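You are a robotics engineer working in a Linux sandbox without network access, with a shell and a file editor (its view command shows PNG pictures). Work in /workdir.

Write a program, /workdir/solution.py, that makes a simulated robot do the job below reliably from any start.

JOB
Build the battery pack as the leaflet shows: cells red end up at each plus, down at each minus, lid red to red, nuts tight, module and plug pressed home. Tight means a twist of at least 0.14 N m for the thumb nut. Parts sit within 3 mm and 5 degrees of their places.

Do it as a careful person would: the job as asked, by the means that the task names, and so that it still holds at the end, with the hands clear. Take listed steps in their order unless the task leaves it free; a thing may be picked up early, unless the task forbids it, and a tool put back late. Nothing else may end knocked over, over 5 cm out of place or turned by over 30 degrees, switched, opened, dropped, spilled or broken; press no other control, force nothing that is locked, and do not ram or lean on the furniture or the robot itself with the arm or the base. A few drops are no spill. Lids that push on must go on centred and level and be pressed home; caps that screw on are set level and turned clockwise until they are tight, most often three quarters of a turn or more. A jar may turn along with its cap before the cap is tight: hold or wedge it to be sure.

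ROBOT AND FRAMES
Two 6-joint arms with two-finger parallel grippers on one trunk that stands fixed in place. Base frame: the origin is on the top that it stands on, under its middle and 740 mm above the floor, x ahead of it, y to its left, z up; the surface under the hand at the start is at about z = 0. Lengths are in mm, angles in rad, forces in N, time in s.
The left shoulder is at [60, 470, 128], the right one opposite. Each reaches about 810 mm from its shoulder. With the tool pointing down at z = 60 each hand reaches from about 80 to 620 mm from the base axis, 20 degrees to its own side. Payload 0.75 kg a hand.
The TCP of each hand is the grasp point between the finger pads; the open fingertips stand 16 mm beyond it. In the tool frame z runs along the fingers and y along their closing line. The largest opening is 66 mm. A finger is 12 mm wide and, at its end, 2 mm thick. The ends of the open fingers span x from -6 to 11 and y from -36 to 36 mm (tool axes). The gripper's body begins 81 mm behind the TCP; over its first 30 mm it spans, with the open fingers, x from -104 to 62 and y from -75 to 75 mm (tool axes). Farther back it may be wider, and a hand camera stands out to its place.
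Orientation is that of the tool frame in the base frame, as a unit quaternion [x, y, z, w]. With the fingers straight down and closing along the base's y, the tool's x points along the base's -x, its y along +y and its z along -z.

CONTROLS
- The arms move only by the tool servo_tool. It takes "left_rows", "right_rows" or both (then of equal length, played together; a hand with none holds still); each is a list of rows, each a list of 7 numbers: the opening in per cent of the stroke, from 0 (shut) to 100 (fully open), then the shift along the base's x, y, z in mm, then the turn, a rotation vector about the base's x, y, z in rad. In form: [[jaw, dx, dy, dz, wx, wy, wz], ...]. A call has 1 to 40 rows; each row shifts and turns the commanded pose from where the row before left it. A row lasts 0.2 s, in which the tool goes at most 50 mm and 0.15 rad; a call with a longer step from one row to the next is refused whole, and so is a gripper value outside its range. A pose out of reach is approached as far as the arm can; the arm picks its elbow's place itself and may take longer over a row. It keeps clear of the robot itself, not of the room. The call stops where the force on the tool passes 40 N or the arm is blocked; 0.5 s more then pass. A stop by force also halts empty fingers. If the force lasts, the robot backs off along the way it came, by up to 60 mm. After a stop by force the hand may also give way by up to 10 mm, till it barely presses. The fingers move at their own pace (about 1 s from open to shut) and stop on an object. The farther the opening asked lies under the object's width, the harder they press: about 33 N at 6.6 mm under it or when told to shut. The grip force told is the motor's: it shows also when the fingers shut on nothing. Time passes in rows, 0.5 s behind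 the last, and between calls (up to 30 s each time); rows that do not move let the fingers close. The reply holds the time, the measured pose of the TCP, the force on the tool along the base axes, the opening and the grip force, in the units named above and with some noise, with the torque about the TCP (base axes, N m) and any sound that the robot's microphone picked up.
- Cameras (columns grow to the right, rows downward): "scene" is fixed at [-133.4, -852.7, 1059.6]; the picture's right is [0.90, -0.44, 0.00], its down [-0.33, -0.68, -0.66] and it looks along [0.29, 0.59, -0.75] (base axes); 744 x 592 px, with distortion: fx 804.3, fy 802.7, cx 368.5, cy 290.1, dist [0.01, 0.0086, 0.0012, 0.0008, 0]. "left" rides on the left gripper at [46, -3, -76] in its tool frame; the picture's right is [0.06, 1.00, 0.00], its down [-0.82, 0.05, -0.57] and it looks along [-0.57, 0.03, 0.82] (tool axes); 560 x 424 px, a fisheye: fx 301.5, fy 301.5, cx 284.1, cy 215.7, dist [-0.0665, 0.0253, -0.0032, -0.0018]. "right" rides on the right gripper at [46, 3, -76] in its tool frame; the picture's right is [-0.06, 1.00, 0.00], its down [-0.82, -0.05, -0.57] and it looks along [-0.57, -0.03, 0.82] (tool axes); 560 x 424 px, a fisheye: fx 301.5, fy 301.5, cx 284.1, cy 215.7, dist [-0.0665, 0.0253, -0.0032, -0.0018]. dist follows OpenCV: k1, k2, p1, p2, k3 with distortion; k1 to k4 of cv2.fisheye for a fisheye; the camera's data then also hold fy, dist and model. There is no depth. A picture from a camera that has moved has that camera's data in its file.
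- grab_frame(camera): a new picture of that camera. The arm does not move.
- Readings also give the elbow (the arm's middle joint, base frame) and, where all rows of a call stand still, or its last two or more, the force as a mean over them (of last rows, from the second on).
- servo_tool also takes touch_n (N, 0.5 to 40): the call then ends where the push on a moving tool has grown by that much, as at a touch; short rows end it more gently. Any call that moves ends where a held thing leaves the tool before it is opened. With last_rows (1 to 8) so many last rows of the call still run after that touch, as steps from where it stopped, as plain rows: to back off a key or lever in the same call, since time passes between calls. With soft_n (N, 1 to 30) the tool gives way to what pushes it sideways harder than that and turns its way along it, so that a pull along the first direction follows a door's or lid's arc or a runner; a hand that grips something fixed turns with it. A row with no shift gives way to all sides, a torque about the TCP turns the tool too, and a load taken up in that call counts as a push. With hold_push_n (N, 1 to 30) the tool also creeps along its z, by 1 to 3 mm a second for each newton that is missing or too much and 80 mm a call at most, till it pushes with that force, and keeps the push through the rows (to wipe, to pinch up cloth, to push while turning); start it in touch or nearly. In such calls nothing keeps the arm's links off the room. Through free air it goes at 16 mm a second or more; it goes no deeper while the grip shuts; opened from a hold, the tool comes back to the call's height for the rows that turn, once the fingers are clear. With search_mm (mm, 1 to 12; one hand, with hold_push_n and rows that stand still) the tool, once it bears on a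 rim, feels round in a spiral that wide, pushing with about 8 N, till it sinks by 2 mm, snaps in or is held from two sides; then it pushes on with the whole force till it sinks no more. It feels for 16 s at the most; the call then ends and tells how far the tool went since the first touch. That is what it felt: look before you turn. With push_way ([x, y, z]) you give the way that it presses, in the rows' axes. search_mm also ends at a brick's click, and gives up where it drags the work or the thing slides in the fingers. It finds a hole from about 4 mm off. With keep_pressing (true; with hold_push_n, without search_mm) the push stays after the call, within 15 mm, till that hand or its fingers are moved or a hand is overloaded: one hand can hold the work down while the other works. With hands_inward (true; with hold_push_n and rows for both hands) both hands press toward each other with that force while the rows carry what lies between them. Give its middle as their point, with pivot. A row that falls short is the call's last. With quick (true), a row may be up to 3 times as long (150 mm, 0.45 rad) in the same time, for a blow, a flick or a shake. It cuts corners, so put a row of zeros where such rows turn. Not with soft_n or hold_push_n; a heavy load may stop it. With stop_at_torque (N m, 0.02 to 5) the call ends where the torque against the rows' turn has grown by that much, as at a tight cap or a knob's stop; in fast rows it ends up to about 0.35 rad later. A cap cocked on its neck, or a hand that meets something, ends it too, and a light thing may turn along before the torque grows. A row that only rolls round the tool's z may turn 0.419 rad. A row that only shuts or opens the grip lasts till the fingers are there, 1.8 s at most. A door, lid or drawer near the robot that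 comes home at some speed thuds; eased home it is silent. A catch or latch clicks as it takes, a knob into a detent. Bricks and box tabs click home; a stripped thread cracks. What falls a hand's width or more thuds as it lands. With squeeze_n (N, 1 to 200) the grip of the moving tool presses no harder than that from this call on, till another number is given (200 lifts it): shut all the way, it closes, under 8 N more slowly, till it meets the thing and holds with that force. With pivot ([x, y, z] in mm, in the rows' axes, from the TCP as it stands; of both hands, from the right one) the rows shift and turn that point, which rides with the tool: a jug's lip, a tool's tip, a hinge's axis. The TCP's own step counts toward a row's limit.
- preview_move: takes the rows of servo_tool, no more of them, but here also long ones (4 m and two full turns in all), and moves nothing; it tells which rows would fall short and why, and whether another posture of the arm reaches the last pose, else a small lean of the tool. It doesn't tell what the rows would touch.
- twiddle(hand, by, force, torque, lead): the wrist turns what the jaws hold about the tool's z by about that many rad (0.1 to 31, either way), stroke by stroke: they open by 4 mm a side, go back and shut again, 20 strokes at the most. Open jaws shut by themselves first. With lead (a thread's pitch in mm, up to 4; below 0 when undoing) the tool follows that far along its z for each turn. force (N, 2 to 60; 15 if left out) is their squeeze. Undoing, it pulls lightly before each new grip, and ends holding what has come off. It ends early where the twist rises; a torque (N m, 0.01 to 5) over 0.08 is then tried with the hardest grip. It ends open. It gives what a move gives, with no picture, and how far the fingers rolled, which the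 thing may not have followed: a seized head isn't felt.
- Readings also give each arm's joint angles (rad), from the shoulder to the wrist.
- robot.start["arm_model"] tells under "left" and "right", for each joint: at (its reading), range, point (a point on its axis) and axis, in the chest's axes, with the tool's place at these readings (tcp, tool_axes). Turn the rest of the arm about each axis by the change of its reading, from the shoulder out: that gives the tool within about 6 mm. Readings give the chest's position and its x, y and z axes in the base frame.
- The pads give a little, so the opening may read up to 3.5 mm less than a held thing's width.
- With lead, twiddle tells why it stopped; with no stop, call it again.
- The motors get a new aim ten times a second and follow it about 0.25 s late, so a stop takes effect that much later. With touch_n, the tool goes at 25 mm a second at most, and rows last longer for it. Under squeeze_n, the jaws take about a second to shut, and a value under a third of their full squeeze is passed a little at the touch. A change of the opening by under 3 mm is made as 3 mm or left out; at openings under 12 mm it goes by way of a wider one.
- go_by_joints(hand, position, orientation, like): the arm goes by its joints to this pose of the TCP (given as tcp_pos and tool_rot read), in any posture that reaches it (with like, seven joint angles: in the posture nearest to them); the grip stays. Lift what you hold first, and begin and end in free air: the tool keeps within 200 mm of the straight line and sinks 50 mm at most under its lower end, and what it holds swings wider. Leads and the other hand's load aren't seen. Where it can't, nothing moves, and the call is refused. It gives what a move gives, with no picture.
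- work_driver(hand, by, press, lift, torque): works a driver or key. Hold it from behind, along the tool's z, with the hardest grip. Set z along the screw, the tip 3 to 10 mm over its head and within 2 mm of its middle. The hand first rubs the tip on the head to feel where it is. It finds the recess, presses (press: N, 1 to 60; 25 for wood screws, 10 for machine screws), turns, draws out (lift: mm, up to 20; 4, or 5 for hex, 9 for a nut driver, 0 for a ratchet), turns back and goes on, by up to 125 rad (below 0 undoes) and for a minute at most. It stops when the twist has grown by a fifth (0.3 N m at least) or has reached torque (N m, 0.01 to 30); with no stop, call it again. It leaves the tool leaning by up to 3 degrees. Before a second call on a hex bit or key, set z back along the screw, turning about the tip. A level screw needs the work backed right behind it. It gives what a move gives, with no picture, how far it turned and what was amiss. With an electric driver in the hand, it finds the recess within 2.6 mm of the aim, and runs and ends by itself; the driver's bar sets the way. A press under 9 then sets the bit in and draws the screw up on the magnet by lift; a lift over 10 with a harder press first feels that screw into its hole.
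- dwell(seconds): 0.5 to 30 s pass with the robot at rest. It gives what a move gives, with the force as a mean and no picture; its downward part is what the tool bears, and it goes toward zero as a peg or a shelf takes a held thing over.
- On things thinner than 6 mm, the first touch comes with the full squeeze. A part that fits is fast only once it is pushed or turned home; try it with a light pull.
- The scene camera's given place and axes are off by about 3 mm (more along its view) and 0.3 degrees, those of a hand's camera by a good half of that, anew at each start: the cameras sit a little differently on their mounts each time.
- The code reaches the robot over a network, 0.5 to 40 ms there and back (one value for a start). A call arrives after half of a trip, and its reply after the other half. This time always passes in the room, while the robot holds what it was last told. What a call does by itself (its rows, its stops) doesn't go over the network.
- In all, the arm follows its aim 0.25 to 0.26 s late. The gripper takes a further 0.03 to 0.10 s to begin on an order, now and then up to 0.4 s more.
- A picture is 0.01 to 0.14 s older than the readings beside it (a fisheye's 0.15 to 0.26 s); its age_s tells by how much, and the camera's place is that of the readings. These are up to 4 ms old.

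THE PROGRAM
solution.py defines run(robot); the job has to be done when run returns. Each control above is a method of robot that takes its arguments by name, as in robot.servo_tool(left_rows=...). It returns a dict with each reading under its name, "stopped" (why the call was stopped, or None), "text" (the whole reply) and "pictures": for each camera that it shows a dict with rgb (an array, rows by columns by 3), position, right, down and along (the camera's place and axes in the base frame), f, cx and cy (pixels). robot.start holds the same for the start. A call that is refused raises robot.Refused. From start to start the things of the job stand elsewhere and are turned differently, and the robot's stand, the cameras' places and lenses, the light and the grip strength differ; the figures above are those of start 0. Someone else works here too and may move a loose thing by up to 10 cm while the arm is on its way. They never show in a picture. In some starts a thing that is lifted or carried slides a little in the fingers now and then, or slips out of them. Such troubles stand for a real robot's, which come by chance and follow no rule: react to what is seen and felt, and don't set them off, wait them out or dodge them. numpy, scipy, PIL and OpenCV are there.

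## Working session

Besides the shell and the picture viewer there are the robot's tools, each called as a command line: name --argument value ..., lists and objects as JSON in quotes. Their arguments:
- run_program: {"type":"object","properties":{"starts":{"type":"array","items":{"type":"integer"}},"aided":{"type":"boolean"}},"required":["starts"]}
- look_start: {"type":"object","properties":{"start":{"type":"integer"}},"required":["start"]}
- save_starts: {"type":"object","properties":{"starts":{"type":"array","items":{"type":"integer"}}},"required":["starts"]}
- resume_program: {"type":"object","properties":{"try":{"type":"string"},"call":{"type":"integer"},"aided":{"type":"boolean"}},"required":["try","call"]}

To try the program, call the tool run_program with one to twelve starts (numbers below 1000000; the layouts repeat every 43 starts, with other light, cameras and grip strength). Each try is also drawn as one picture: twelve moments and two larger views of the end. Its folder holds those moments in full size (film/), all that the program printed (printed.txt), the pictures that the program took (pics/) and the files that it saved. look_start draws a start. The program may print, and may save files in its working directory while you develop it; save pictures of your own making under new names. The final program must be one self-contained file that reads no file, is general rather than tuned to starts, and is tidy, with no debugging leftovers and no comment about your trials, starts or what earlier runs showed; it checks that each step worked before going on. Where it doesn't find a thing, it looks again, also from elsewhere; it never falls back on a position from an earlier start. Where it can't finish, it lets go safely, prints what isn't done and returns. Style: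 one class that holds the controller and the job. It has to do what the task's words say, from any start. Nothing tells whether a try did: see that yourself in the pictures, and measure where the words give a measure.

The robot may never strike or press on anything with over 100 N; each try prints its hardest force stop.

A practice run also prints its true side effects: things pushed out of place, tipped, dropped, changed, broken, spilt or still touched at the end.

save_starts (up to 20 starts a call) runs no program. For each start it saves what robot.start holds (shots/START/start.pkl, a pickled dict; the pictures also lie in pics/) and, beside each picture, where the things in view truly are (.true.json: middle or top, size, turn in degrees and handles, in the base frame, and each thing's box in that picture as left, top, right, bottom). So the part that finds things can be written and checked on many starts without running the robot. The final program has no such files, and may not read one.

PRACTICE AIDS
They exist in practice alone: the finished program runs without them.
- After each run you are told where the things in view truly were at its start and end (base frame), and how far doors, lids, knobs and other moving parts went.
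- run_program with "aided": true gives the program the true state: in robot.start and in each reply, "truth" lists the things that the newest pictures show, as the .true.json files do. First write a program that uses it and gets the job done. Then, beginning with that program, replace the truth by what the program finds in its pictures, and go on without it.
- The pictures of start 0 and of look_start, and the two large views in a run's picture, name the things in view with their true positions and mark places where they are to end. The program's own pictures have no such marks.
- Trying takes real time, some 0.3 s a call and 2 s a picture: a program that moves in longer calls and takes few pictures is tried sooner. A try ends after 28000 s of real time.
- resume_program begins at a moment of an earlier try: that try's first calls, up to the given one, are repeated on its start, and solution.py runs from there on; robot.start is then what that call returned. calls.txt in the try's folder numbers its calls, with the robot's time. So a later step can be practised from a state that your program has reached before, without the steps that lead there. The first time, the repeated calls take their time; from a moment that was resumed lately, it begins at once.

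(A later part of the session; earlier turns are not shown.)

```bash
cd /workdir/dev; cat src/60_plan* src/45_grasps*
```

```text
    # ------------------------------------------------------------ keeping clear

    def arm_balls(self, hand, joints):
        """Balls that fill an arm's two long links, in the base frame."""
        frames = [self.foot(hand) @ frame for frame in chain(joints + hand.error[:6])]
        centres = np.concatenate([np.linspace(frames[a][:3, 3], frames[b][:3, 3], 7)[1:] for a, b in ((1, 2), (2, 4))])
        return np.c_[centres, np.repeat([55, 42], 6)][3:]

    def clearance(self, hand, centres, radii, ignore=()):
        """For each set of balls, its least gap to the parts, the fixtures and the other arm (not to the table)."""
        least = np.full(len(centres), 60.0)
        ghosts = [thing for part in self.parts if part not in ignore for thing in part.ghost]
        for shape, where in self.scene(ignore) + ghosts:
            local = apply(inverse(where), centres)
            near = length(local - local.clip(shape.low, shape.high)) - radii < least[:, None]
            gap = np.full(near.shape, np.inf)
            gap[near] = gaps(shape, local[near])
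            least = np.minimum(least, (gap - radii).min(1))
        if hand:
            other = self.hands[hand is self.hands[0]]
            for ball in [*self.arm_balls(other, other.joints), np.r_[apply(self.where(other), (0, 0, -90)), 125]]:
                least = np.minimum(least, (length(centres - ball[:3]) - radii).min(1) - ball[3])
        return least

    @staticmethod
    def barred(hand, postures):
        """Which of these postures lie near one at which the robot has held the arm back."""
        return (length(postures[:, None] - hand.barred) < 0.3).any(1)

    def carried_balls(self, hand):
        balls = hand_balls(hand.opening)
        if hand.held:
            load = part_balls(hand.held.shape)
            balls = np.r_[balls, np.c_[apply(hand.held.local, load[:, :3]), load[:, 3]]]
        return balls

    def room(self, hand, tools):
        """The gap that hand and load have at each of these poses; none at all if the pose is out of reach."""
        joints, balls = self.joints_for(hand, tools), self.carried_balls(hand)
        gap = self.clearance(None, np.array([apply(tool, balls[:, :3]) for tool in tools]), balls[:, 3], [hand.held])
        return np.where(((joints > JOINT_LOW) & (joints < JOINT_HIGH)).all(1), gap, -np.inf)

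    def passable(self, hand, path, gain=0.1):
        """Whether the arm keeps its distance along a path: from what it has at the ends, it must gain so much a mm."""
        points = np.array([hand.joints, *path])
        if ((points[1:-1] < JOINT_LOW) | (points[1:-1] > JOINT_HIGH)).any():
            return False
        points = np.concatenate([np.linspace(a, b, 3 + int(length(b - a) / 0.05)) for a, b in zip(points, points[1:])])
        balls, tools = self.carried_balls(hand), np.array([self.tool_at(hand, joints) for joints in points])
        links = np.array([self.arm_balls(hand, joints) for joints in points])
        centres = np.concatenate([[apply(tool, balls[:, :3]) for tool in tools], links[..., :3]], 1)
        radii = np.r_[balls[:, 3], links[0, :, 3]]
        gap = np.minimum(self.clearance(hand, centres, radii, [hand.held]), (centres[..., 2] - radii).min(1))
        done = np.r_[0, np.cumsum(length(np.diff(centres[:, :len(balls)], axis=0)).max(1))]
        needed = np.minimum(np.minimum(gap[0] + gain * done, gap[-1] + gain * (done[-1] - done)) - 2, 22)
        return (gap >= needed).all()

    def lifted(self, hand, joints, height, draw_in=0.0):
        """The posture with the same turn of the tool in which hand and load are at least so high, within reach."""
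        tool, balls = self.tool_at(hand, joints), self.carried_balls(hand)
        tool = raised(tool, max(0.0, height - (apply(tool, balls[:, :3])[:, 2] - balls[:, 3]).min()))
        wrist = apply(tool, -HAND * Z) - hand.shoulder
        out = length(wrist[:2])
        tool[:2, 3] -= wrist[:2] * (1 - min(max(out - draw_in, 230), np.sqrt(585 ** 2 - wrist[2] ** 2)) / out)
        return self.joints_for(hand, tool).clip(JOINT_LOW, JOINT_HIGH)

    def route(self, hand, goal):
        """A clear path to a posture; a long one leads high over the table, where something may have been moved to."""
        start = hand.joints
        if length(self.tool_at(hand, goal)[:2, 3] - self.where(hand)[:2, 3]) < 60 and self.passable(hand, [goal]):
            return [goal]
        for gain in (0.1, 0.04):
            for height, draw_in in ((120, 0), (150, 0), (130, 60), (190, 30), (190, 120)):
                path = [self.lifted(hand, start, height, draw_in), self.lifted(hand, goal, height, draw_in), goal]
                if self.passable(hand, path, gain):
                    return path
        for _ in range(60):
            ends = [self.lifted(hand, joints, *self.random.uniform((90, 0), (220, 150))) for joints in (start, goal)]
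            middle = (ends[0] + ends[1]) / 2 + self.random.normal(0, [0.4, 0.3, 0.3, 0.3, 0.3, 0.8])
            path = [ends[0], self.lifted(hand, middle.clip(JOINT_LOW, JOINT_HIGH), 130), ends[1], goal]
            if self.passable(hand, path, 0.03):
                return path
        raise NoWay(f"no clear way for the {hand.name} arm")

    def park(self, hand):
        if length(hand.joints - PARKED) > 0.1:
            self.drive(hand, self.route(hand, PARKED))

    def travel(self, hand, tool):
        self.park(self.hands[hand is self.hands[0]])
        self.drive(hand, self.route(hand, self.joints_for(hand, tool)))

    # ------------------------------------------------------------ choosing grasps

    def grasp_costs(self, part, places, grasps):
        """For each hand, grasp and place of a part, how awkward it is to hold it there, and the best of its equals."""
        equals, high = EQUALS[part.kind], JOINT_HIGH - FIRST_TURN * (part.kind == "nut") * LAST_JOINT
        tools = np.array(places)[None, :, None] @ equals @ np.array([grasp.tool for grasp in grasps])[:, None, None]
        level = (abs(tools[..., 2, 1]) < 0.13) & (tools[..., 2, 2] < -0.45)
        costs = np.full((2, *level.shape), np.inf)
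        for hand, cost in zip(self.hands, costs):
            if not level.any():
                break
            joints = np.stack([self.joints_for(hand, raised(tools[level], height)) for height in (0, 35)])
            room = np.minimum(joints - JOINT_LOW, high - joints).min(0)
            strain = (0.3 * (1 - room / 0.25).clip(0) ** 2).sum(1) + 0.02 * abs(joints[0, :, 5])
            stretch = (1 - (joints[1, :, 2] - JOINT_LOW[2]) / 0.25).clip(0)
            strain += 3 * self.barred(hand, joints[0]) + 2.5 * stretch ** 2
            cost[level] = np.where(room.min(1) > 0, strain + 0.3 * (1 + tools[level][:, 2, 2]), np.inf)
            for grasp, some, tool in zip(grasps, cost, tools):
                within, balls = np.isfinite(some), hand_balls(grasp.opening)
                body = balls[:, 2] < -90
                balls[body, 3] += 6
                centres = balls[:, :3] @ tool[within][:, :3, :3].transpose(0, 2, 1) + tool[within][:, None, :3, 3]
                gap, above = np.zeros(len(centres)), (centres[..., 2] - balls[:, 3]).min(1) > 0.5
                gap[above] = self.clearance(None, centres[above], balls[:, 3], [part])
                foot = (gaps(ARM_FOOT, centres[:, body] - hand.shoulder * (X + Y)) - balls[body, 3]).min(1)
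                cramped = 14 * (1 - foot / 39).clip(0) ** 2
                some[within] += np.where(gap > 0.5, grasp.cost + cramped + 1 / gap.clip(0.5), np.inf)
        return costs.min(-1), costs.argmin(-1)

    def resting_seats(self, part):
        """Free places on the table where a part can wait for another grasp or the other hand."""
        count = 1 if part.kind == "nut" and not part.dropped else 12
        places = np.array([pose((x, y, 0)) @ spin(Z, 2 * np.pi * (i + self.random.random()) / count) @ rest
                           for x in range(100, 420, 25) for y in range(-300, 301, 25) for i in range(count)
                           for rest in rests_of(part)])
        balls = part_balls(part.shape)
        centres = balls[:, :3] @ places[:, :3, :3].transpose(0, 2, 1) + places[:, None, :3, 3]
        gap = self.clearance(None, centres, balls[:, 3], [part])
        order = np.argsort(-np.minimum(gap, 30) + abs(places[:, 1, 3]) / 25 + 10 * self.random.random(len(gap)))
        return [make_seat(None, places[i], 0, 30) for i in order[:200] if gap[i] > 12]

    def plan(self, part, goal, relays=True):
        """The first leg of the easiest way to a seat: hand, grasp, the part's equals at both ends, where it ends."""
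        grasps, equals, seats, held = GRASPS[part.kind], EQUALS[part.kind], [goal], part.parent in self.hands
        if held:
            grasps = [*grasps, Record(**{**vars(part.parent.leg.grasp), "tool": inverse(part.local)})]
        for relayed in (False, True)[:1 + relays]:
            seats += self.resting_seats(part) if relayed else []
            places = [self.where(part), *[self.where(seat.parent) @ seat.local for seat in seats]]
            costs, best = self.grasp_costs(part, places, grasps)
            costs[..., 1] += [grasp.unsteady for grasp in grasps]
            costs[..., 0] += [[max(0, part.tried.count((hand, grasp)) - 1) for grasp in grasps] for hand in self.hands]
            if held:
                costs[..., 0] = np.inf
                costs[self.hands.index(part.parent), -1, 0] = 0
            remaining = np.r_[0, np.full(len(seats) - 1, np.inf)]
            for _ in range(3):
                onward = (costs[..., 1:] + remaining).min(-1, keepdims=True)
                remaining[1:] = (costs[..., 2:] + onward).min((0, 1)) + 1.5
            total = costs[..., :1] + costs[..., 1:] + remaining
            if total.min() < 2.5:
                break
        hand, grasp, seat = np.unravel_index(total.argmin(), total.shape)
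        first, last = equals[best[hand, grasp, [0, seat + 1]]]
        return Record(part=part, hand=self.hands[hand], grasp=grasps[grasp], first=first, last=last, seat=seats[seat],
                      cost=total.min())


# ---------------------------------------------------------------- grasps

def make_seat(parent, local, entry, hover):
    """A part's place in its parent (the table is None), and the heights above it at which it enters and is clear."""
    return Record(parent=parent, local=local, entry=entry, hover=hover)


def make_grasp(centre, approach, closing, width, depth, cost, ahead=4.0):
    """The tool's pose in a part's frame that has the part's centre of grip so far ahead of and beyond the TCP."""
    axes = np.column_stack([np.cross(closing, approach), closing, approach])
    return Record(tool=pose(centre - axes @ (ahead, 0, depth), axes), width=width, opening=width + min(12, 0.7 * width),
                  cost=cost, unsteady=(centre[0] / 35) ** 2)


def leaning(closing, degrees):
    return turn(np.radians(degrees) * closing) @ -Z


def both_ways(*leans):
    return [way * lean for lean in leans for way in (1, -1)]


def fan(centre, closings, width, depth, leans, cost=0.0):
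    """Grasps that lean from straight down by these angles about the closing line."""
    return [make_grasp(np.array(centre), leaning(closing, lean), closing, width, depth,
                       cost + 0.3 * (min(abs(lean), 180 - abs(lean)) / 45) ** 2)
            for closing in closings for lean in leans]


def flipped(grasps):
    return [Record(**{**vars(grasp), "tool": spin(Y, np.pi) @ grasp.tool}) for grasp in grasps]


def for_relay(grasps):
    """Grasps that serve only to lay a part down elsewhere, not to fit it."""
    return [Record(**{**vars(grasp), "unsteady": np.inf}) for grasp in grasps]


def bar_grasps(closings):
    return [grasp for x in (0, 22, -22, 44, -44, 66, -66)
            for grasp in fan((x, 0, 6.5), closings, 30, 11, [0, *both_ways(15, 30)], (x / 90) ** 2)]


CELL_GRASPS = (fan((0, 0, 18), [Y], 18, 3, [0, *both_ways(12, 24, 36)])
               + fan((0, 0, 19), [Y], 18, 11, both_ways(35, 45, 55), 0.5)
               + [make_grasp(0 * Z, X, Y, 18, 10, 0.2)])
GRASPS = dict(
    cell=CELL_GRASPS + flipped(CELL_GRASPS),
    spacer=bar_grasps([Y]), lid=bar_grasps([Y, -Y]),
    nut=fan((0, 0, 11.5), [Y], 20.2, 10.5, [0])
    + for_relay(fan((0, 0, 11.5), [Y], 20.2, 10.5, both_ways(15, 30, 45, 60, 75, 90, 105, 120))
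                + fan((0, 0, 9), [Y], 20.2, 13, both_ways(140, 160, 179))),
    module=fan((0, 0, 14.5), [Y, -Y], 12.5, 12, [0]) + fan((0, 0, 15), [Y, -Y], 12.5, 13.3, both_ways(15, 30), 0.1)
    + for_relay(fan((0, 0, 8.7), [X, -X], 46, 12, both_ways(20, 35), 0.5)),
    plug=fan((0, 0, 15.5), [X, -X], 18.6, 13.5, [0, *both_ways(35, 45, 55, 72, 90, 108, 125)]))
TURNING_GRASP = make_grasp(11.5 * Z, -Z, Y, 20.2, 10.5, 0, 0)
# The turns after which a part is as before.
EQUALS = {kind: np.array([spin(Z, 2 * np.pi * i / count) for i in range(count)])
          for kind, count in dict(cell=24, nut=24, spacer=2, plug=2, lid=1, module=1).items()}
# How a part can be left lying on the table.
RESTS = dict(cell=[pose(9 * Z, turn(np.pi / 2 * Y))], plug=[pose((0, 16, 5.7), turn(np.pi / 2 * X)), np.eye(4)],
             **{kind: [np.eye(4)] for kind in ("cradle", "stand", "spacer", "lid", "nut", "module")})
# How else it may lie once it has been dropped.
TUMBLES = dict(cell=[pose(CELL_HALF * Z), pose(CELL_HALF * Z) @ spin(Y, np.pi)],
               nut=[pose(height * Z) @ spin(Y, tilt) @ pose(-8 * Z)
                    for height, tilt in ((9.6, np.pi / 3), (10.16, np.pi / 2), (8, np.pi))])


def rests_of(part):
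    return RESTS[part.kind] + (TUMBLES.get(part.kind, []) if part.dropped else [])
```

```bash
cd /workdir/dev; cat src/70_skills.py
```

```text
    # ------------------------------------------------------------ taking and putting

    def holds(self, hand, width):
        return -4.5 < hand.opening - width < 2

    def watch(self, hand):
        """Looks at the held part, which may have slid in the fingers; a longer slide must fit the picture better."""
        part, view = hand.held, self.picture(hand)
        if not self.holds(hand, hand.leg.grasp.width):
            raise Setback(f"the {part.kind} has slipped out of the fingers")
        before, fits = self.snapshot(), []
        for slide, doubt in ((0.15, 0), (1.5, 0.08), (2.5, 0.09), (5, 0.1), (12, 0.14)):
            self.restore(before)
            spread = adjoint(inverse(part.local)) @ np.diag([1, 0.05, 1, 0.002, 0.025, 0.002]) * slide
            spread[5] *= part.kind not in ("cell", "nut")
            self.covariance[part.slot, part.slot] += spread @ spread.T
            self.refine(view)
            if self.seen(view, part):
                fits.append((part.match - doubt, self.snapshot()))
                if part.match > 0.85 * hand.match:
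                    break
        self.restore(max(fits, key=lambda fit: fit[0])[1] if fits else before)
        if not fits:
            raise Setback(f"the {part.kind} sits askew in the fingers")
        hand.match, view.camera = part.match, self.where(hand) @ hand.mount
        return view

    def centre(self, hand, point, place, within):
        """Nudges a point of the tool till it is this near to a place along the table; gives the distance left."""
        for leeway in (1, 1, 1, 1.2, 1.4, 1.7, 2, 2.3):
            miss = (apply(self.where(hand), point) - place) / leeway
            if length(miss[:2]) < within and abs(miss[2]) < 1.5 or length(hand.force) > 18:
                break
            self.nudge(hand, point, place)
        return length(apply(self.where(hand), point) - place)

    def grip(self, hand, part, grasp, equal):
        """Comes down on a part with open fingers, looking on the way, and shuts them."""
        def tool(height=0.0):
            return raised(self.where(part) @ equal @ grasp.tool, height)

        self.set_jaw(hand, grasp.opening)
        heights = (55, 45, 35)
        self.travel(hand, tool(heights[np.argmax(self.room(hand, np.array([*map(tool, heights)])) > 0)]))
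        self.confirm(self.look(hand), part)
        self.glide(hand, tool(25))
        self.confirm(self.look(hand), part)
        self.glide(hand, tool(8))
        self.nudge(hand, 10 * Z, apply(tool(), 10 * Z))
        if self.centre(hand, 10 * Z, apply(tool(), 10 * Z), 1.5) > 5:
            raise Setback(f"the fingers don't get round the {part.kind}")
        self.set_jaw(hand, 0)
        if not self.holds(hand, grasp.width):
            self.set_jaw(hand, grasp.opening)
            self.lose(part)
            raise Setback(f"the fingers missed the {part.kind}")

    def take(self, leg):
        hand, part = leg.hand, leg.part
        hand.leg, part.turned = leg, 0.0
        part.tried.append((hand, leg.grasp))
        self.grip(hand, part, leg.grasp, leg.first)
        lift, local = 75 if part.parent else 40, inverse(self.where(hand)) @ self.where(part) @ leg.first
        local[1, 3] -= apply(local, apply(leg.grasp.tool, 0 * Z))[1]
        self.assign(part, hand, self.where(hand) @ local, (0.7, 0.02, 0.7, 0.02))
        hand.held, hand.match = part, 0.8
        self.rise(hand, lift)
        self.watch(hand)

    def target(self, leg, height=0.0, aside=0 * X):
        return pose(aside + height * Z) @ self.where(leg.seat.parent) @ leg.seat.local @ leg.last

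    def misfit(self, leg):
        """How far the part's corners are from where they belong: along the table, and in height."""
        corners = corners_of(leg.part.shape)
        miss = apply(self.where(leg.part), corners) - apply(self.target(leg), corners)
        return length(miss[:, :2].mean(0)), abs(miss[:, 2]).max()

    def look_at_seat(self, leg):
        for bearer in self.lineage(leg.seat.parent)[:1]:
            self.loosen(bearer, 0.5, 0.005)
        self.confirm(self.watch(leg.hand), leg.seat.parent)

    def put(self, leg):
        """Lines the held part up over its seat and lowers it; where it catches, it is tried again a little aside."""
        hand, part, seat = leg.hand, leg.part, leg.seat
        hand.leg, fit = leg, seat.parent and dict(nut=self.thread, module=self.press, plug=self.press).get(part.kind)
        sides = (30, -30) if seat.parent and part.shape.radius > 60 else (0,)
        hovers = np.array([self.target(leg, seat.hover) @ pose(side * Y) @ inverse(part.local) for side in sides])
        self.travel(hand, hovers[self.room(hand, hovers).argmax()])
        self.look_at_seat(leg)
        tip = -CELL_HALF * self.target(leg)[2, :3] * (part.kind == "cell" and bool(seat.parent))
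        if tip.any():
            self.centre(hand, apply(part.local, tip), apply(self.target(leg, seat.hover - 2), tip), 1.5)
        for ahead, across in np.multiply(ASIDE if seat.parent else ASIDE[:1], 0.2 if fit else 1):
            self.glide(hand, self.target(leg, seat.entry + 9) @ inverse(part.local))
            self.look_at_seat(leg)
            way = unit(np.cross(self.where(hand)[:3, 1], Z))
            aside = ahead * way + across * np.cross(Z, way)
            if seat.parent:
                self.glide(hand, self.target(leg, seat.entry + 5, aside) @ inverse(part.local), 20)
                self.centre(hand, apply(part.local, tip), apply(self.target(leg, seat.entry + 3, aside), tip), 0.8)
            if fit(leg, aside) if fit else self.lower(leg, tip, aside):
                return
        self.glide(hand, self.target(leg, seat.hover) @ inverse(part.local))
        self.put_aside(hand)
        raise Setback(f"the {part.kind} doesn't go into its place")

    def lower(self, leg, tip, aside):
        """Lowers the held part's tip in stages, each with a second, harder push if need be; tells if it has arrived."""
        hand, point = leg.hand, apply(leg.part.local, tip)
        for height in np.linspace(leg.seat.entry + 3, -2, 2 + int(leg.seat.entry / 8))[1:]:
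            place, aside = apply(self.target(leg, height, aside), tip), 0 * X
            for _ in range(2):
                self.nudge(hand, point, place, free=False)
                if (apply(self.where(hand), point) - place)[2] < 3 - min(height, 0):
                    break
            else:
                if leg.seat.parent and height > 0:
                    return False
        if leg.seat.parent:
            self.look_at_seat(leg)
        return self.misfit(leg)[1] < (5.5 if leg.seat.parent else 7)

    def push(self, hand, point, force):
        self.send(hand, np.linspace(hand.command, self.pushing(hand, hand.joints, point, force), 4)[[1, 2, 3, 3, 3]])

    def touch_down(self, leg, aside):
        """Brings the held part onto its seat's rim in short steps, in which the joints' play can't lead it astray."""
        hand, point = leg.hand, leg.part.local[:3, 3]
        self.centre(hand, point, self.target(leg, leg.seat.entry + 1, aside)[:3, 3], 0.6)
        self.nudge(hand, point, self.target(leg, leg.seat.entry - 1.5, aside)[:3, 3], free=False)
        self.push(hand, point, 7)
        self.look_at_seat(leg)

    def thread(self, leg, aside):
        """Sets the held nut on its stud and, if the thread has caught it, starts it; tells if it has.

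        The thread draws the nut onto its axis. A picture tells little of depth, so the nut is taken to be where its
        line of sight meets the stud's height. One that looks off the axis is tried with a light pull.
        """
        self.touch_down(leg, aside)
        hand, nut = leg.hand, self.where(leg.part)
        miss, sight = (nut - self.target(leg))[:3, 3], (nut - self.where(hand) @ hand.mount)[:3, 3]
        if length(miss - sight * miss[2] / sight[2]) > 1.7 or abs(miss[2]) > 3 or length(nut[:2, 2]) > 0.08:
            seated = hand.command
            self.rise(hand, 9, free=False)
            if hand.force[2] > -5.5:
                return False
            self.send(hand, np.linspace(hand.command, seated, 5)[[1, 2, 3, 4, 4]])
            nut = self.where(leg.part)
        turned = self.joints_for(hand, nut @ spin(Z, -FIRST_TURN) @ inverse(leg.part.local))
        leg.part.turned = FIRST_TURN
        self.send(hand, hand.command + np.outer(ramp(FIRST_TURN, 1), turned - hand.joints))
        return True

    def press(self, leg, aside):
        """Sets the held part into its socket's mouth and pushes ever harder till it snaps; tells if it is home."""
        hand, point, snaps = leg.hand, leg.part.local[:3, 3], self.snaps
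        self.touch_down(leg, aside)
        if self.snaps == snaps and self.misfit(leg)[0] > 1.4:
            return False
        start = self.where(leg.part)
        for force in (15, 20, 25, 30, 36, 42):
            if self.snaps == snaps and hand.force[2] < 28 and length((self.where(leg.part) - start)[:2, 3]) < 3.6:
                self.push(hand, point, force)
        self.push(hand, point, 15)
        self.push(hand, point, 0)
        if self.snaps == snaps:
            self.look_at_seat(leg)
        return self.snaps > snaps or self.misfit(leg)[1] < 1.5

    def let_go(self, leg):
        hand, part, seat = leg.hand, leg.part, leg.seat
        where = self.where(seat.parent) @ seat.local
        if seat.parent is None:
            now = self.where(part) @ inverse(leg.last)
            where = pose((*now[:2, 3], where[2, 3]), turn(untwist(now @ inverse(where))[5] * Z) @ where[:3, :3])
        self.assign(part, seat.parent, where, (0.8, 0.01, 1.5, 0.02) if seat.parent else (2, 0.05, 0.05, 0.001), seat)
        hand.held, part.tried = None, []
        self.set_jaw(hand, leg.grasp.opening)

    def release(self, leg):
        """Eases the arm, opens the fingers, draws back and sees whether the part stays in its seat."""
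        hand = leg.hand
        if not leg.part.turned:
            self.nudge(hand, 10 * Z, apply(self.where(hand), 10 * Z), free=False)
        self.let_go(leg)
        self.rise(hand, 40)
        self.confirm(self.look(hand), leg.part)

    # ------------------------------------------------------------ tightening

    def over_nut(self, hand, nut, roll, height=0.0):
        """The posture in which a hand turns a nut, with its last joint at this angle."""
        return np.r_[self.joints_for(hand, raised(self.where(nut) @ TURNING_GRASP.tool, height))[:5], roll]

    def turning_room(self, nut):
        """A hand, and the ends of a long stretch of its last joint over which it keeps clear while it turns a nut."""
        costs = self.grasp_costs(nut, [self.where(nut)], [TURNING_GRASP])[0].ravel()
        rolls, balls = np.arange(-2.6, 2.61, 0.2), hand_balls(TURNING_GRASP.opening)
        body = balls[balls[:, 2] < -20]
        for hand in [self.hands[i] for i in costs.argsort() if np.isfinite(costs[i])]:
            postures = np.array([self.over_nut(hand, nut, roll) for roll in rolls])
            centres = np.array([apply(self.tool_at(hand, joints), body[:, :3]) for joints in postures])
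            gap = self.clearance(None, centres, body[:, 3], [nut]) * ~self.barred(hand, postures)
            for margin in (20, 15, 10, 5):
                stretches = np.flatnonzero(np.diff(np.r_[False, gap > margin, False])).reshape(-1, 2) - [0, 1]
                low, high = max(rolls[stretches], key=np.ptp, default=(0, 0))
                if high - low > 1.3:
                    return hand, low, high
        raise Setback("no room to turn a nut")

    def roll(self, hand, joints, angle, pace, push):
        """Turns the last joint on from this posture while pushing down; gives the twist that the wrist then bears."""
        aim, count = self.pushing(hand, np.r_[joints[:5], hand.joints[5]], 0 * Z, push), int(np.ceil(angle / pace))
        aim[5] = hand.command[5]
        self.send(hand, aim + np.outer(np.arange(count + 3).clip(0, count) * angle / count, LAST_JOINT))
        return -hand.torque @ self.where(hand)[:3, 2]

    def regrip(self, hand, nut, roll):
        """Opens the fingers, turns the hand back above the nut, comes down on it and shuts the fingers again."""
        self.set_jaw(hand, TURNING_GRASP.opening)
        self.drive(hand, [self.over_nut(hand, nut, angle, 15) for angle in (hand.joints[5], roll)], 400)
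        self.loosen(self.cradle, 1, 0.01)
        self.loosen(nut, 0.05, 0, 0.5)
        self.confirm(self.look(hand), nut)
        self.drive(hand, [self.over_nut(hand, nut, roll, 4)], 60)
        self.centre(hand, 10 * Z, apply(self.where(nut) @ TURNING_GRASP.tool, 10 * Z), 1.0)
        self.set_jaw(hand, 0)
        if not self.holds(hand, TURNING_GRASP.width):
            raise Setback("the fingers missed the nut")

    def pull(self, hand, nut, high, idle):
        """Turns on in short steps till the twist is ample or the fingers slip; gives the greatest twist beyond idle."""
        posture, width, twists = hand.joints, hand.opening, np.zeros(1)
        for _ in np.arange(posture[5], high, 0.2):
            twists = np.r_[twists, self.roll(hand, posture, 0.2, 0.1, 3) - idle]
            nut.turned += 0.2
            if hand.opening < width - 1.2 or max(twists) > AMPLE or sum(twists > SNUG) > 3:
                break
        return max(twists)

    def tighten(self, nut):
        """Runs a nut down in long strokes, feels for its seat in short ones, and pulls it tight with fresh grips."""
        (hand, low, high), idle, pulls = self.turning_room(nut), [0.06], np.zeros(0)
        self.set_jaw(hand, TURNING_GRASP.opening)
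        self.travel(hand, self.tool_at(hand, self.over_nut(hand, nut, low, 35)))
        self.confirm(self.look(hand), nut)
        while sum(pulls > TIGHT) < 2 and sum(pulls > SNUG) < 6:
            if nut.turned > 2 * RUN_DOWN or len(pulls) > 15:
                raise Impasse("a thumb nut doesn't get tight")
            self.regrip(hand, nut, self.random.uniform(low, low + 0.4))
            if nut.turned < RUN_DOWN - 0.5:
                angle = min(high - hand.joints[5], RUN_DOWN - nut.turned)
                idle.append(self.roll(hand, hand.joints, angle, 0.3, 3))
                nut.turned += angle
            else:
                pulls = np.r_[pulls, self.pull(hand, nut, high, min(np.median(idle), 0.08))]
        self.set_jaw(hand, TURNING_GRASP.opening)
        self.rise(hand, 35)
        self.confirm(self.look(hand), nut)
        if max(pulls) < TIGHT:
            raise Setback("the fingers slip before the nut is tight")

    # ------------------------------------------------------------ the job

    def choose(self, step):
        """The easiest next leg for a step, among the loose parts of its kind that point the right way best."""
        loose = [part for part in self.known(step.kind) if all(part.seat is not other.seat for other in self.steps)]
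        loose = [part for part in loose if part.parent in self.hands] or loose
        upright = [round(self.where(part)[2, 2] * step.seat.local[2, 2]) for part in loose]
        loose = [part for part, value in zip(loose, upright) if value == max(upright)]
        for part in (self.cradle, *[self.lineage(part)[0] for part in loose]):
            if part.rough and part.parent is None:
                self.inspect(part)
                return None
        leg = min((self.plan(part, step.seat, relays=False) for part in loose), key=lambda leg: leg.cost)
        if leg.cost > 2.5:
            leg = min((self.plan(part, step.seat) for part in loose), key=lambda leg: leg.cost)
        if np.isinf(leg.cost):
            raise Setback(f"no way to bring the {step.kind} to its place")
        return leg

    def seated(self, step):
        return next((part for part in self.parts if part.seat is step.seat), None)

    def undone(self):
        return [step for step in self.steps if step.tight is False or not self.seated(step)]

    def advance(self):
        """Does the next piece of work, or looks the finished pack over."""
        if self.clock > TIME_LIMIT:
            raise Impasse("the work takes too long")
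        self.find_missing()
        step = next(iter(self.undone()), None)
        if step is None:
            self.look_over()
        elif self.seated(step):
            self.tighten(self.seated(step))
            step.tight = True
        elif leg := self.choose(step):
            if not leg.hand.held:
                self.take(leg)
            self.put(leg)
            self.release(leg)
        return step is None

    def look_over(self):
        if view := self.view_of(self.outline(self.lid)):
            self.loosen(self.cradle, 1, 0.01)
            self.refine(view)
            for part in self.parts[self.parts.index(self.lid):]:
                self.confirm(view, part)

    def arrived(self, leg):
        if leg.part.kind == "nut":
            return leg.part.turned > 0
        return leg.seat.parent in self.known() and max(self.misfit(leg)) < 3

    def recover(self):
        """After a setback: a part that has reached its seat is let go, empty fingers open, and low hands rise."""
        for hand in self.hands:
            if hand.held and not self.holds(hand, hand.leg.grasp.width):
                self.lose(hand.held)
                hand.held = None
            if hand.held and self.arrived(hand.leg):
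                self.let_go(hand.leg)
            if not hand.held and hand.jaw == 0:
                self.set_jaw(hand, hand.opening + 12)
            if self.where(hand)[2, 3] < 150:
                self.rise(hand, 40, free=False)
            self.get_in_step(hand)

    def put_aside(self, hand):
        """Lowers the held part, however it sits in the fingers, onto a free spot of the table and lets go of it."""
        part, balls = hand.held, self.carried_balls(hand)
        lowest = np.r_[self.where(part)[:2, 3], (apply(self.where(hand), balls[:, :3])[:, 2] - balls[:, 3]).min()]
        tools = np.array([pose((*seat.local[:2, 3], 0), turn(self.random.uniform(-1, 1) * Z)) @ pose(-lowest)
                          for seat in self.resting_seats(part)]).reshape(-1, 4, 4) @ self.where(hand)
        room = np.minimum(self.room(hand, tools), self.room(hand, raised(tools, 40)))
        if room.max() < 5:
            raise Setback(f"no room to lay the {part.kind} down")
        self.travel(hand, raised(tools[room.argmax()], 40))
        self.glide(hand, raised(tools[room.argmax()], -2), 30, free=False)
        self.set_jaw(hand, hand.opening + 16)
        self.lose(part)
        hand.held = None
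        self.rise(hand, 50)

    def empty_hands(self):
        for hand in self.hands:
            if hand.held:
                self.put_aside(hand)

    def persist(self, action):
        """Carries out an action and tries it again after each setback, now and then from the start with empty hands."""
        for failures in range(9):
            try:
                if failures:
                    self.recover()
                if failures in (3, 6):
                    self.empty_hands()
                return action()
            except (Setback, self.robot.Refused, ValueError) as setback:
                print("Setback:", setback)
        raise Impasse("too many setbacks in a row")

    def withdraw(self):
        self.recover()
        self.empty_hands()
        for hand in self.hands:
            self.park(hand)

    def build(self):
        try:
            self.persist(self.take_stock)
            if not any(self.persist(self.advance) for _ in range(90)):
                raise Impasse("the work makes no headway")
        except Exception as trouble:
            print("Can't go on:", repr(trouble))
        try:
            self.persist(self.withdraw)
        except Impasse:
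            print("Not done: clear the hands")
        for step in self.undone():
            print("Not done:", step.name)


def run(robot):
    PackBuilder(robot).build()
```

```bash
cd /workdir/dev; cat src/65_find.py; head -c 9000 ../runs/057_start169/log.txt
```

```text
    # ------------------------------------------------------------ finding the parts

    def lose(self, part):
        """Forgets where a part is; what is built on the cradle stays with it."""
        if part is self.stand:
            for cell in self.known("cell"):
                if cell.parent is part:
                    self.lose(cell)
        if part.parent not in self.hands:
            part.ghost = [(other.shape, self.where(other)) for other in self.known() if part in self.lineage(other)]
        part.dropped |= part.parent not in (None, self.stand) or part.seat is not None
        part.hint, part.local, part.parent, part.seat = self.where(part)[:3, 3], None, None, None

    def spot(self, view, part):
        """Seeks a part that stands on the table by its colours, and corrects the filter with the sighting."""
        load = [other for other in self.parts if part in self.lineage(other)[:-1]]
        riders = [(other.shape, reduce(np.matmul, [link.local for link in self.lineage(other)[1:]])) for other in load]
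        if part is self.stand and not load:
            riders = [(SHAPES["cell"], cell_in_stand(hole, False)) for hole in STAND_HOLES]
        maps, found = colour_maps(view, self.scene([part, *load])), []
        for rest in rests_of(part):
            score, place = detect(view, maps, [(part.shape, rest), *riders], self.random)
            found.append((score, on_table(place) @ rest))
        score, seen = max(found, key=lambda pair: pair[0])
        if score < (0.68 if riders else 0.8):
            part.hint = seen[:3, 3] if score > 0.6 else part.hint
            return False
        if part.local is None:
            likely = [(value, where) for value, where in found if value > score - 0.2]
            if len(likely) > 1:
                seen = max(likely, key=lambda pair: pair[0] + 2 * self.try_out(view, part, pair[1]))[1]
            self.assign(part, None, seen, (50, 0.5, 0.05, 0.001))
            part.rough = True
        where = self.where(part)
        ray = where[:3, 3] - view.camera[:3, 3]
        across, blur = np.linalg.svd([ray])[2][1:], 0.7 + 1.5 * length(ray) / view.lens.f[0]
        slope = block_diag(across @ where[:3, :3], where[2, :3]) @ self.link(view.hand, part)
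        miss = np.r_[across @ (seen - where)[:3, 3], np.arctan(np.tan(untwist(seen @ inverse(where))[5]))]
        spread = slope @ self.covariance @ slope.T + np.diag([blur, blur, 1.5 * blur / part.shape.radius]) ** 2
        if miss @ np.linalg.solve(spread, miss) > 30:
            return False
        gain = np.linalg.solve(spread, slope @ self.covariance).T
        self.correct(gain @ miss)
        self.covariance = self.covariance - gain @ spread @ gain.T
        view.camera = self.where(view.hand) @ view.hand.mount
        return True

    def try_out(self, view, part, where):
        """The share of a lost part's edges that a picture would show if the part lay on the table like this."""
        before = self.snapshot()
        self.assign(part, None, where, (1.5, 0.2, 0.05, 0.001))
        self.refine(view)
        match = part.match or 0.0
        self.restore(before)
        view.camera = self.where(view.hand) @ view.hand.mount
        return match

    def discover(self, view):
        """Seeks in a picture the parts whose places aren't known."""
        absent = []
        for part in self.parts:
            if part.kind == "cell" and part.local is None and self.stand.local is not None and "cell" not in absent:
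                self.count_cells(view)
            if part.local is None and part.kind not in absent:
                if not self.find_in_seat(view, part) and not self.spot(view, part):
                    absent.append(part.kind)
        self.refine(view)

    def find_in_seat(self, view, part):
        """Whether a lost part is plainly seen in the seat that is to be filled next; if so it is taken to be there."""
        seat, before = next((step.seat for step in self.undone()[:1] if step.kind == part.kind), None), self.snapshot()
        if part.hint is None or seat is None or seat.parent not in self.known():
            return False
        self.assign(part, seat.parent, self.where(seat.parent) @ seat.local, (0.8, 0.01, 2, 0.02), seat)
        self.refine(view)
        fit, _ = agreement(view, self.scene(), self.known().index(part))
        if self.seen(view, part) and part.match > 0.5 and fit > 0.6:
            return True
        self.restore(before)
        view.camera = self.where(view.hand) @ view.hand.mount
        return False

    def count_cells(self, view):
        filled = [cell.local[:2, 3] for cell in self.known("cell") if cell.parent is self.stand]
        holes = [hole for hole in STAND_HOLES if all(length(place - hole) > 10 for place in filled)]
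        missing = [part for part in self.parts if part.kind == "cell" and part.local is None]
        stand = self.where(self.stand)
        for cell, local in zip(missing, read_stand(view, self.scene(), stand, holes, self.random)):
            self.assign(cell, self.stand, stand @ local, (0.4, 0, 0.2, 0.01))

    def overview(self):
        for hand in self.hands:
            self.park(hand)
        return self.picture(self.scene_camera)

    def view_of(self, points, hands=None, leans=(0, 0.35, -0.35, 0.7), distances=(150, 200)):
        """A picture from a hand that is brought where it sees these points best."""
        tools = np.array([pose(points.mean(0)) @ spin(Z, yaw) @ spin(Y, np.pi + lean) @ pose(-distance * Z)
                          for yaw in np.arange(16) * np.pi / 8 for lean in leans for distance in distances])
        options = []
        for hand in hands or self.hands:
            shown = usable(hand.sight, project(hand.sight.lens, np.array([apply(inverse(tool @ hand.mount), points)
                                                                          for tool in tools])))
            costs = (length(self.joints_for(hand, tools) - hand.joints) / 3 + 8 * (1 + tools[:, 2, 2])
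                     - 6 * shown.mean(1) + 5 * bool(hand.held) + self.random.random(len(tools)) / 2)
            good = self.room(hand, tools) > 35
            options += [(cost, hand, tool) for cost, tool in zip(costs[good], tools[good])]
        for _, hand, tool in sorted(options, key=lambda option: option[0])[:6]:
            try:
                if not hand.held and hand.jaw < 100:
                    self.set_jaw(hand, STROKE)
                self.travel(hand, tool)
                return self.picture(hand)
            except NoWay:
                continue
        return None

    def outline(self, part):
        return apply(self.where(part), corners_of(part.shape))

    def find_missing(self):
        """Looks from ever more places, first where most of the table is still unexplained, till all parts are found."""
        grid = np.moveaxis(np.mgrid[-60:580:15, -540:541:15, 5:6], 0, -1)[:, :, 0]
        unseen = np.zeros(grid.shape[:2])

        def near(point, reach):
            return np.exp(-(length(grid - point * (X + Y)) / reach) ** 2)

        for attempt in range(24):
            missing = [part for part in self.parts if part.local is None]
            if not missing:
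                return
            if attempt % 12 == 0:
                unseen = (near(250 * X, 450) + 0.2) * (gaps_to(self.fixtures, grid) > 5)
                view = self.overview()
            else:
                worth = unseen * (1 + sum(30 * near(part.hint, 90) for part in missing if part.hint is not None))
                target = grid.reshape(-1, 3)[cv2.GaussianBlur(worth, (0, 0), 2).argmax()]
                unseen *= 1 - 0.9 * near(target, 90)
                view = self.view_of(target + 60 * np.array([X, -X, Y, -Y, 0 * X]))
                if view is None:
                    continue
                self.refine(view)
            self.discover(view)
            bare = cv2.erode(colour_maps(view, self.scene())[TABLE] * view.free, np.ones((5, 5)))
            unseen *= 1 - 0.95 * bare[pixels_of(view, grid)] * in_range(view, grid)
        raise Impasse("can't find the " + ", ".join(part.kind for part in self.parts if part.local is None))

    def take_stock(self):
        """Clears the view, finds the leaflet and the parts, and calibrates each arm on the large part nearest to it."""
        for hand in self.hands:
            self.get_in_step(hand)
            self.drive(hand, [np.r_[hand.joints[0], PARKED[1:5], hand.joints[5]], PARKED])
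        overview = without_arms(self.overview(), make_view(self.robot.start["pictures"]["scene"]))
        self.find_leaflet(overview)
        self.discover(overview)
        for hand in self.hands:
            large = [part for part in self.known() if part.shape.radius > 60]
            for part in sorted(large, key=lambda part: length(self.where(part)[:3, 3] - hand.shoulder - 200 * X)):
                view = self.view_of(self.outline(part), [hand])
                if view and self.spot(view, part):
                    self.refine(view)
                    self.discover(view)
                    part.rough = False
                    break
        self.find_leaflet(overview)

    def find_leaflet(self, overview):
        overview.camera = self.where(self.scene_camera)
        score, place = detect_leaflet(overview, colour_maps(overview, TRUNK), self.random)
        if score > 0.6:
            self.fixtures = [*TRUNK, (LEAFLET, on_table(place) @ LEAFLET_LEAN)]

    def inspect(self, part):
        """Finds a part anew, in a near picture that shows all of it; a dropped nut is looked at from its side."""
        aslant = part.dropped and part.kind == "nut" and self.view_of(self.outline(part), None, (-0.5, -0.7), (70, 90))
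        view, moved = aslant or self.view_of(self.outline(part)), False
        if view:
            self.lose(part)
            self.refine(view)
            self.discover(view)
            moved = not part.dropped and (part.local is None or length(self.where(part)[:3, 3] - part.hint) > 25)
        part.rough, part.dropped = moved, moved or part.dropped

    def follow(self, view, part):
        """Whether a part that isn't seen where it was has only been shifted a little along the table."""
        before = self.snapshot()
        self.loosen(part, 4, 0.06)
        self.refine(view)
        if self.seen(view, part) and part.match > 0.55:
            return True
        self.restore(before)
        view.camera = self.where(view.hand) @ view.hand.mount
        return False

    def confirm(self, view, part):
        """Makes sure that a part and what bears it are where they are thought to be."""
        for link in self.lineage(part):
            if self.seen(view, link) is False and (link.parent or not self.follow(view, link)):
                self.lose(link)
                link.dropped = True
                self.discover(view)
                raise Setback(f"the {link.kind} is not where it was")
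1 ! go_by_joints [] None
3 ! go_by_joints [] None
5   find_leaflet [534. 179. 133.] -92.0 [] False
5   spot s cr0 True 0.89 [123.   3.   0.] None
5   spot s st1 True 0.88 [329. 303.   0.] None
5   count_cells [('ce2', -1), ('ce3', 1), ('ce4', 1), ('ce5', -1), ('ce6', 1), ('ce7', -1)]
5   spot s sp8 True 0.83 [ 146. -197.    0.] None
5   spot s li9 True 0.99 [232. -86.   0.] None
5   spot s nu10 True 0.98 [366.  35.   0.] None
5   spot s nu11 False 0.22
5   spot s mo12 False 0.45
5    fit s 3.6mm 0.13deg cr0:0.73 st1:0.92 ce2:0.96 ce3:1.00 ce4:1.00 ce5:0.96 ce6:0.82 ce7:0.82 sp8:0.65 li9:0.74 nu10:0.83 pl13:0.52 1.9s
5   try_out pl13 tilt 90 0.52 []
5    fit s 4.1mm 0.12deg cr0:0.73 st1:0.92 ce2:0.96 ce3:1.00 ce4:1.00 ce5:0.96 ce6:0.82 ce7:0.82 sp8:0.65 li9:0.74 nu10:0.83 pl13:0.61 1.9s
5   try_out pl13 tilt 0 0.61 []
5   spot s pl13 True 0.97 [ 497. -115.    0.] None
5    fit s 2.3mm 0.12deg cr0:0.73 st1:0.91 ce2:0.96 ce3:1.00 ce4:0.95 ce5:0.96 ce6:0.81 ce7:0.82 sp8:0.65 li9:0.74 nu10:0.83 pl13:0.61 1.9s
7   spot l st1 True 0.96 [327. 295.   0.] None
7    fit l 2.6mm 2.59deg st1:0.97 ce2:0.81 ce3:0.65 ce4:0.52 ce5:0.86 ce6:0.83 ce7:0.91 nu10:0.90 1.6s
7   spot l nu11 False 0.22
7   spot l mo12 True 0.94 [375. 415.   0.] None
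7    fit l 0.1mm 0.04deg st1:0.96 ce2:0.81 ce3:0.67 ce4:0.56 ce5:0.83 ce6:0.80 ce7:0.92 nu10:0.90 mo12:0.51 1.0s
10   spot r sp8 True 1.00 [ 147. -199.    0.] None
10    fit r 14.1mm 4.71deg cr0:0.09 sp8:0.95 li9:0.02 1.2s
10   spot r nu11 True 0.98 [418. -68.   0.] None
10    fit r 2.8mm 1.14deg cr0:0.24 sp8:0.97 li9:0.22 nu11:0.92 1.1s
10   find_leaflet [521. 152. 133.] -91.0 [] None
10 == checkpoint put a cell into socket 1
12    fit r 11.8mm 2.41deg sp8:0.99 li9:0.29 nu11:1.00 0.5s
12   spot r cr0 True 0.97 [116.  26.   0.] None
12    fit r 3.0mm 0.55deg cr0:0.81 sp8:0.99 li9:0.30 nu11:1.00 1.1s
12 == checkpoint put a cell into socket 1
14    fit r 0.4mm 0.13deg sp8:0.97 li9:0.14 nu11:0.97 0.4s
14   spot r cr0 True 0.99 [117.  24.   0.] None
14    fit r 0.6mm 0.11deg cr0:0.90 sp8:0.98 li9:0.15 nu11:0.97 0.5s
14 == checkpoint put a cell into socket 1
14   choose ce6 left -0.98 0.25 direct
18    fit l 2.1mm 0.70deg st1:0.90 ce2:0.91 ce4:0.71 ce5:0.77 ce6:0.86 ce7:0.86 mo12:0.59 0.6s
18   seen st1 0.90 0.97 14428
18   seen ce6 0.86 0.83 1730
20    fit l 0.1mm 0.07deg st1:0.78 ce2:0.88 ce4:0.77 ce5:0.72 ce6:0.79 ce7:0.86 mo12:0.54 0.3s
20   seen st1 0.78 0.97 17861
20   seen ce6 0.79 0.83 2818
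22   nudge [-0.1 -0.1 -0.4] F [2. 0. 2.] w 30.0
23   set_jaw F [1. 0. 4.] w 16.8
25    fit l 0.5mm 0.06deg st1:0.94 ce2:0.94 ce3:0.79 ce4:0.85 ce5:0.88 ce6:0.83 ce7:0.89 mo12:0.53 0.3s
25   seen ce6 0.83 0.79 4147
28    fit l 8.4mm 0.81deg cr0:0.47 ce6:0.70 sp8:0.23 li9:0.85 nu10:0.95 0.4s
28   seen ce6 0.70 0.80 4135
28    fit l 5.7mm 0.95deg cr0:0.42 ce6:0.68 sp8:0.24 li9:0.79 nu10:0.90 0.5s
28   seen ce6 0.68 0.80 4123
28    fit l 5.7mm 0.94deg cr0:0.47 ce6:0.72 sp8:0.22 li9:0.85 nu10:0.95 0.4s
28   seen ce6 0.72 0.80 4126
28   seen cr0 0.47 0.88 13576
29   nudge [ 1.9  0.8 -2.2] F [ 1. -6.  1.] w 16.8
30   nudge [-0.  -0.4  8.5] F [-1.  8. -2.] w 16.8
31   nudge [-0.2 -0.2 -1.3] F [ 1. -2. -1.] w 16.8
33    fit l 0.4mm 0.14deg cr0:0.46 ce6:0.89 sp8:0.21 li9:0.88 0.2s
33   seen ce6 0.89 0.85 4132
33   seen cr0 0.46 0.87 18501
35   nudge [-0.   1.1 -0.1] F [ 2. -7.  4.] w 16.8
36   nudge [-0.1  1.1 -0.1] F [ 1. -4.  3.] w 16.8
37   nudge [-0.2  1.4  0.2] F [-1.  6. -1.] w 16.8
38   nudge [-0.1  0.1  0.3] F [ 0.  7. -1.] w 16.8
39   nudge [ 0.1 -2.5  8.6] F [ 2. -2. 12.] w 16.8
40   nudge [ 0.1 -2.8  8.5] F [ 0. -3. 14.] w 16.8
40   lower False [ 1.4 15.8]
42    fit l 0.3mm 0.10deg cr0:0.43 ce6:0.87 sp8:0.19 li9:0.76 0.6s
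42   seen ce6 0.87 0.85 4150
42   seen cr0 0.43 0.86 18647
44   nudge [-0.1 -0.8  1.5] F [ 1. -3. -0.] w 16.8
45   nudge [-0.2  0.2 -0.4] F [ 0. -8.  3.] w 16.8
46   nudge [-0.1 -0.2  8.2] F [-0. -2. 12.] w 16.8
47   nudge [-0.3 -0.4  8.4] F [-1. -2. 15.] w 16.8
47   lower False [ 1.7 15.5]
49    fit l 0.1mm 0.05deg cr0:0.44 ce6:0.83 sp8:0.12 li9:0.88 0.8s
49   seen ce6 0.83 0.83 4248
49   seen cr0 0.44 0.86 19535
51   nudge [ 0.3 -1.2  0.3] F [ 0.  5. -1.] w 16.8
52   nudge [ 0.3 -1.4 -0.4] F [ 2. -7.  4.] w 16.8
53   nudge [-0.1  0.3 -0.4] F [ 0. -9.  3.] w 16.8
54   nudge [0.  0.2 8.6] F [ 2. -4. 10.] w 16.8
55   nudge [-0.1  0.   8.6] F [ 2. -3. 15.] w 16.8
55   lower False [ 0.5 15.7]
57    fit l 0.1mm 0.09deg cr0:0.45 ce6:0.84 sp8:0.14 li9:0.84 0.7s
57   seen ce6 0.84 0.86 4268
57   seen cr0 0.45 0.86 18774
59   nudge [-0.4  0.2 -0.4] F [ 0. -3.  1.] w 16.8
60   nudge [-0.4 -0.6  8.3] F [-0. -2. 10.] w 16.8
61   nudge [-0.3 -1.3  8.3] F [ 0. -1. 13.] w 16.8
61   lower False [ 1.9 15.3]
63    fit l 0.3mm 0.07deg cr0:0.45 ce6:0.77 sp8:0.15 li9:0.83 0.3s
63   seen ce6 0.77 0.82 4320
63   seen cr0 0.45 0.85 18679
65   nudge [-0.7  0.3  8.3] F [-1. -0. 12.] w 16.8
66   nudge [-0.7  0.   8.3] F [-1. -2. 13.] w 16.8
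66   lower False [ 0.7 15.2]
68    fit l 0.3mm 0.08deg cr0:0.45 ce6:0.85 sp8:0.12 li9:0.88 0.5s
68   seen ce6 0.85 0.83 4331
68   seen cr0 0.45 0.86 18954
70   nudge [-0.5  0.5  3.6] F [-1.  7. -1.] w 16.8
71   nudge [-0.4 -1.2  0.3] F [ 0. -2. -0.] w 16.8
72   nudge [-0.3  0.5  0.1] F [-0.  6. -2.] w 16.8
73   nudge [-0.2 -1.9  8.4] F [ 0. -2. 13.] w 16.8
74   nudge [-0.1 -2.   8.3] F [ 0. -3. 14.] w 16.8
74   lower False [ 2.1 15.3]
76    fit l 0.2mm 0.02deg cr0:0.42 ce6:0.86 sp8:0.12 li9:0.77 0.7s
76   seen ce6 0.86 0.81 4405
76   seen cr0 0.42 0.85 19807
78   nudge [ 0.4 -0.1 -0.4] F [ 2. -4.  2.] w 16.8
79   nudge [ 0.4 -0.7  8.5] F [ 0. -0. 12.] w 16.8
80   nudge [ 0.3 -0.9  8.5] F [ 2. -2. 13.] w 16.8
80   lower False [ 2.9 15.5]
82    fit l 0.3mm 0.12deg cr0:0.44 ce6:0.74 sp8:0.11 li9:0.81 0.5s
82   seen ce6 0.74 0.83 4477
82   seen cr0 0.44 0.86 18816
84   nudge [-0.2  0.5 -0.3] F [ 1. -7.  0.] w 16.8
85   nudge [-0.1 -0.   8.4] F [-0. -1. 10.] w 16.8
86   nudge [-0.2 -0.3  8.3] F [-1.  0. 14.] w 16.8
86   lower False [ 4.1 15.3]
91 SETBACK the cell doesn't go into its place
93 ! go_by_joints [] None
94 ! go_by_joints [] None
94 == checkpoint put a cell into socket 1
96   count_cells [('ce2', -1), ('ce3', 1), ('ce4', 1), ('ce5', -1), ('ce7', -1)]
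96    fit s 0.6mm 0.02deg cr0:0.25 st1:0.90 ce2:1.00 ce3:0.96 ce4:1.00 ce5:0.83 ce6:0.08 ce7:0.82 sp8:0.10 li9:0.21 mo12:0.44 pl13:0.37 0.2s
96   seen ce6 0.08 0.29 390 NOT None
96   spot s ce6 True 0.28 [299.  75.  32.] None
96    fit s 0.6mm 0.02deg cr0:0.24 st1:0.90 ce2:1.00 ce3:0.96 ce4:1.00 ce5:0.83 ce6:1.00 ce7:0.82 sp8:0.10 li9:0.19 mo12:0.44 pl13:0.37 0.2s
99    fit l 0.4mm 0.17deg cr0:0.31 st1:0.69 ce2:0.83 ce3:1.00 ce4:0.93 sp8:0.20 li9:0.61 nu10:1.00 pl13:0.23 0.6s
99   count_cells [('ce2', -1), ('ce3', 1), ('ce4', 1), ('ce5', -1), ('ce7', -1)]
99    fit l 0.5mm 0.06deg cr0:0.29 st1:0.66 ce2:0.85 ce3:1.00 ce4:0.93 ce6:0.11 sp8:0.15 li9:0.63 nu10:1.00 pl13:0.27 0.2s
99   seen ce6 0.11 0.37 670 NOT None
99   spot l ce6 True 0.27 [300.  76.  32.] None
99    fit l 0.4mm 0.04deg cr0:0.31 st1:0.67 ce2:0.83 ce3:1.00 ce4:0.93 ce6:0.24 sp8:0.14 li9:0.63 nu10:1.00 pl13:0.25 0.3s
99 == checkpoint put a cell into socket 1
99   choose ce6 left -1.0 0.08 direct
102    fit l 0.2mm 0.05deg cr0:0.23 ce6:0.58 li9:0.87 nu10:0.93 pl13:0.19 0.7s
102   seen ce6 0.58 0.63 2338
104    fit l 0.2mm 0.03deg cr0:0.23 ce6:0.61 li9:0.90 nu10:0.89 pl13:0.10 0.1s
104   seen ce6 0.61 0.61 3671
106   nudge [-0.4  0.1 -1. ] F [-1. -0.  1.] w 30.0
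107   set_jaw F [1. 0. 5.] w 16.8
109    fit l 0.1mm 0.07deg cr0:0.17 ce6:0.63 sp8:0.23 li9:0.88 nu10:0.97 pl13:0.19 0.5s
109   seen ce6 0.63 0.59 5712
109    fit l 0.0mm 0.00deg cr0:0.17 ce6:0.62 sp8:0.16 li9:0.87 nu10:0.97 pl13:0.23 0.5s
109   seen ce6 0.62 0.60 5700
109    fit l 0.0mm 0.00deg cr0:0.17 ce6:0.62 sp8:0.24 li9:0.88 nu10:0.97 pl13:0.17 0.8s
109   seen ce6 0.62 0.60 5697
109    fit l 0.0mm 0.00deg cr0:0.17 ce6:0.62 sp8:0.14 li9:0.86 nu10:0.95 pl13:0.23 1.1s
109   seen ce6 0.62 0.60 5696
109    fit l 0.0mm 0.00deg cr0:0.17 ce6:0.62 sp8:0.24 li9:0.88 nu10:0.97 pl13:0.18 0.5s
109   seen ce6 0.62 0.60 5696
111    fit l 2.5mm 1.08deg cr0:0.45 ce6:0.62 sp8:0.23 li9:0.48 nu10:0.85 0.4s
111   seen ce6 0.62 0.88 5712
111   seen cr0 0.45 0.84 13262
112   nudge [-1.1  0.4  1.4] F [-2.  6. -2.] w 16.8
114    fit l 1.0mm 0.24deg cr0:0.45 ce6:0.72 sp8:0.12 li9:0.60 0.2s
114   seen ce6 0.72 0.86 5734
114   seen cr0 0.45 0.84 19228
116   nudge [ 0.5 -0.1 -0.5] F [ 2. -4.  2.] w 16.8
117   nudge [ 0.8 -2.1  8.1] F [ 1.  1. 12.] w 16.8
118   nudge [ 0.8 -2.3  8.1] F [ 1. -1. 12.] w 16.8
118   lower False [ 1.6 15.2]
120    fit l 0.2mm 0.06deg cr0:0.46 ce6:0.44 sp8:0.09 li9:0.67 0.4s
120   seen ce6 0.44 0.83 5863
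120    fit l 0.0mm 0.01deg cr0:0.46 ce6:0.76 sp8:0.09 li9:0.67 0.3s
120   seen ce6 0.76 0.88 5968
120   seen cr0 0.46 0.82 18069
122   nudge [-0.  -1.4  8.1] F [ 1. -1.  9.] w 16.8
123   nudge [ 0.1 -2.5  8.1] F [ 1. -0. 13.] w 16.8
123   lower False [ 0.3 15.2]
125    fit l 0.1mm 0.06deg cr0:0.45 ce6:0.52 sp8:0.11 
```

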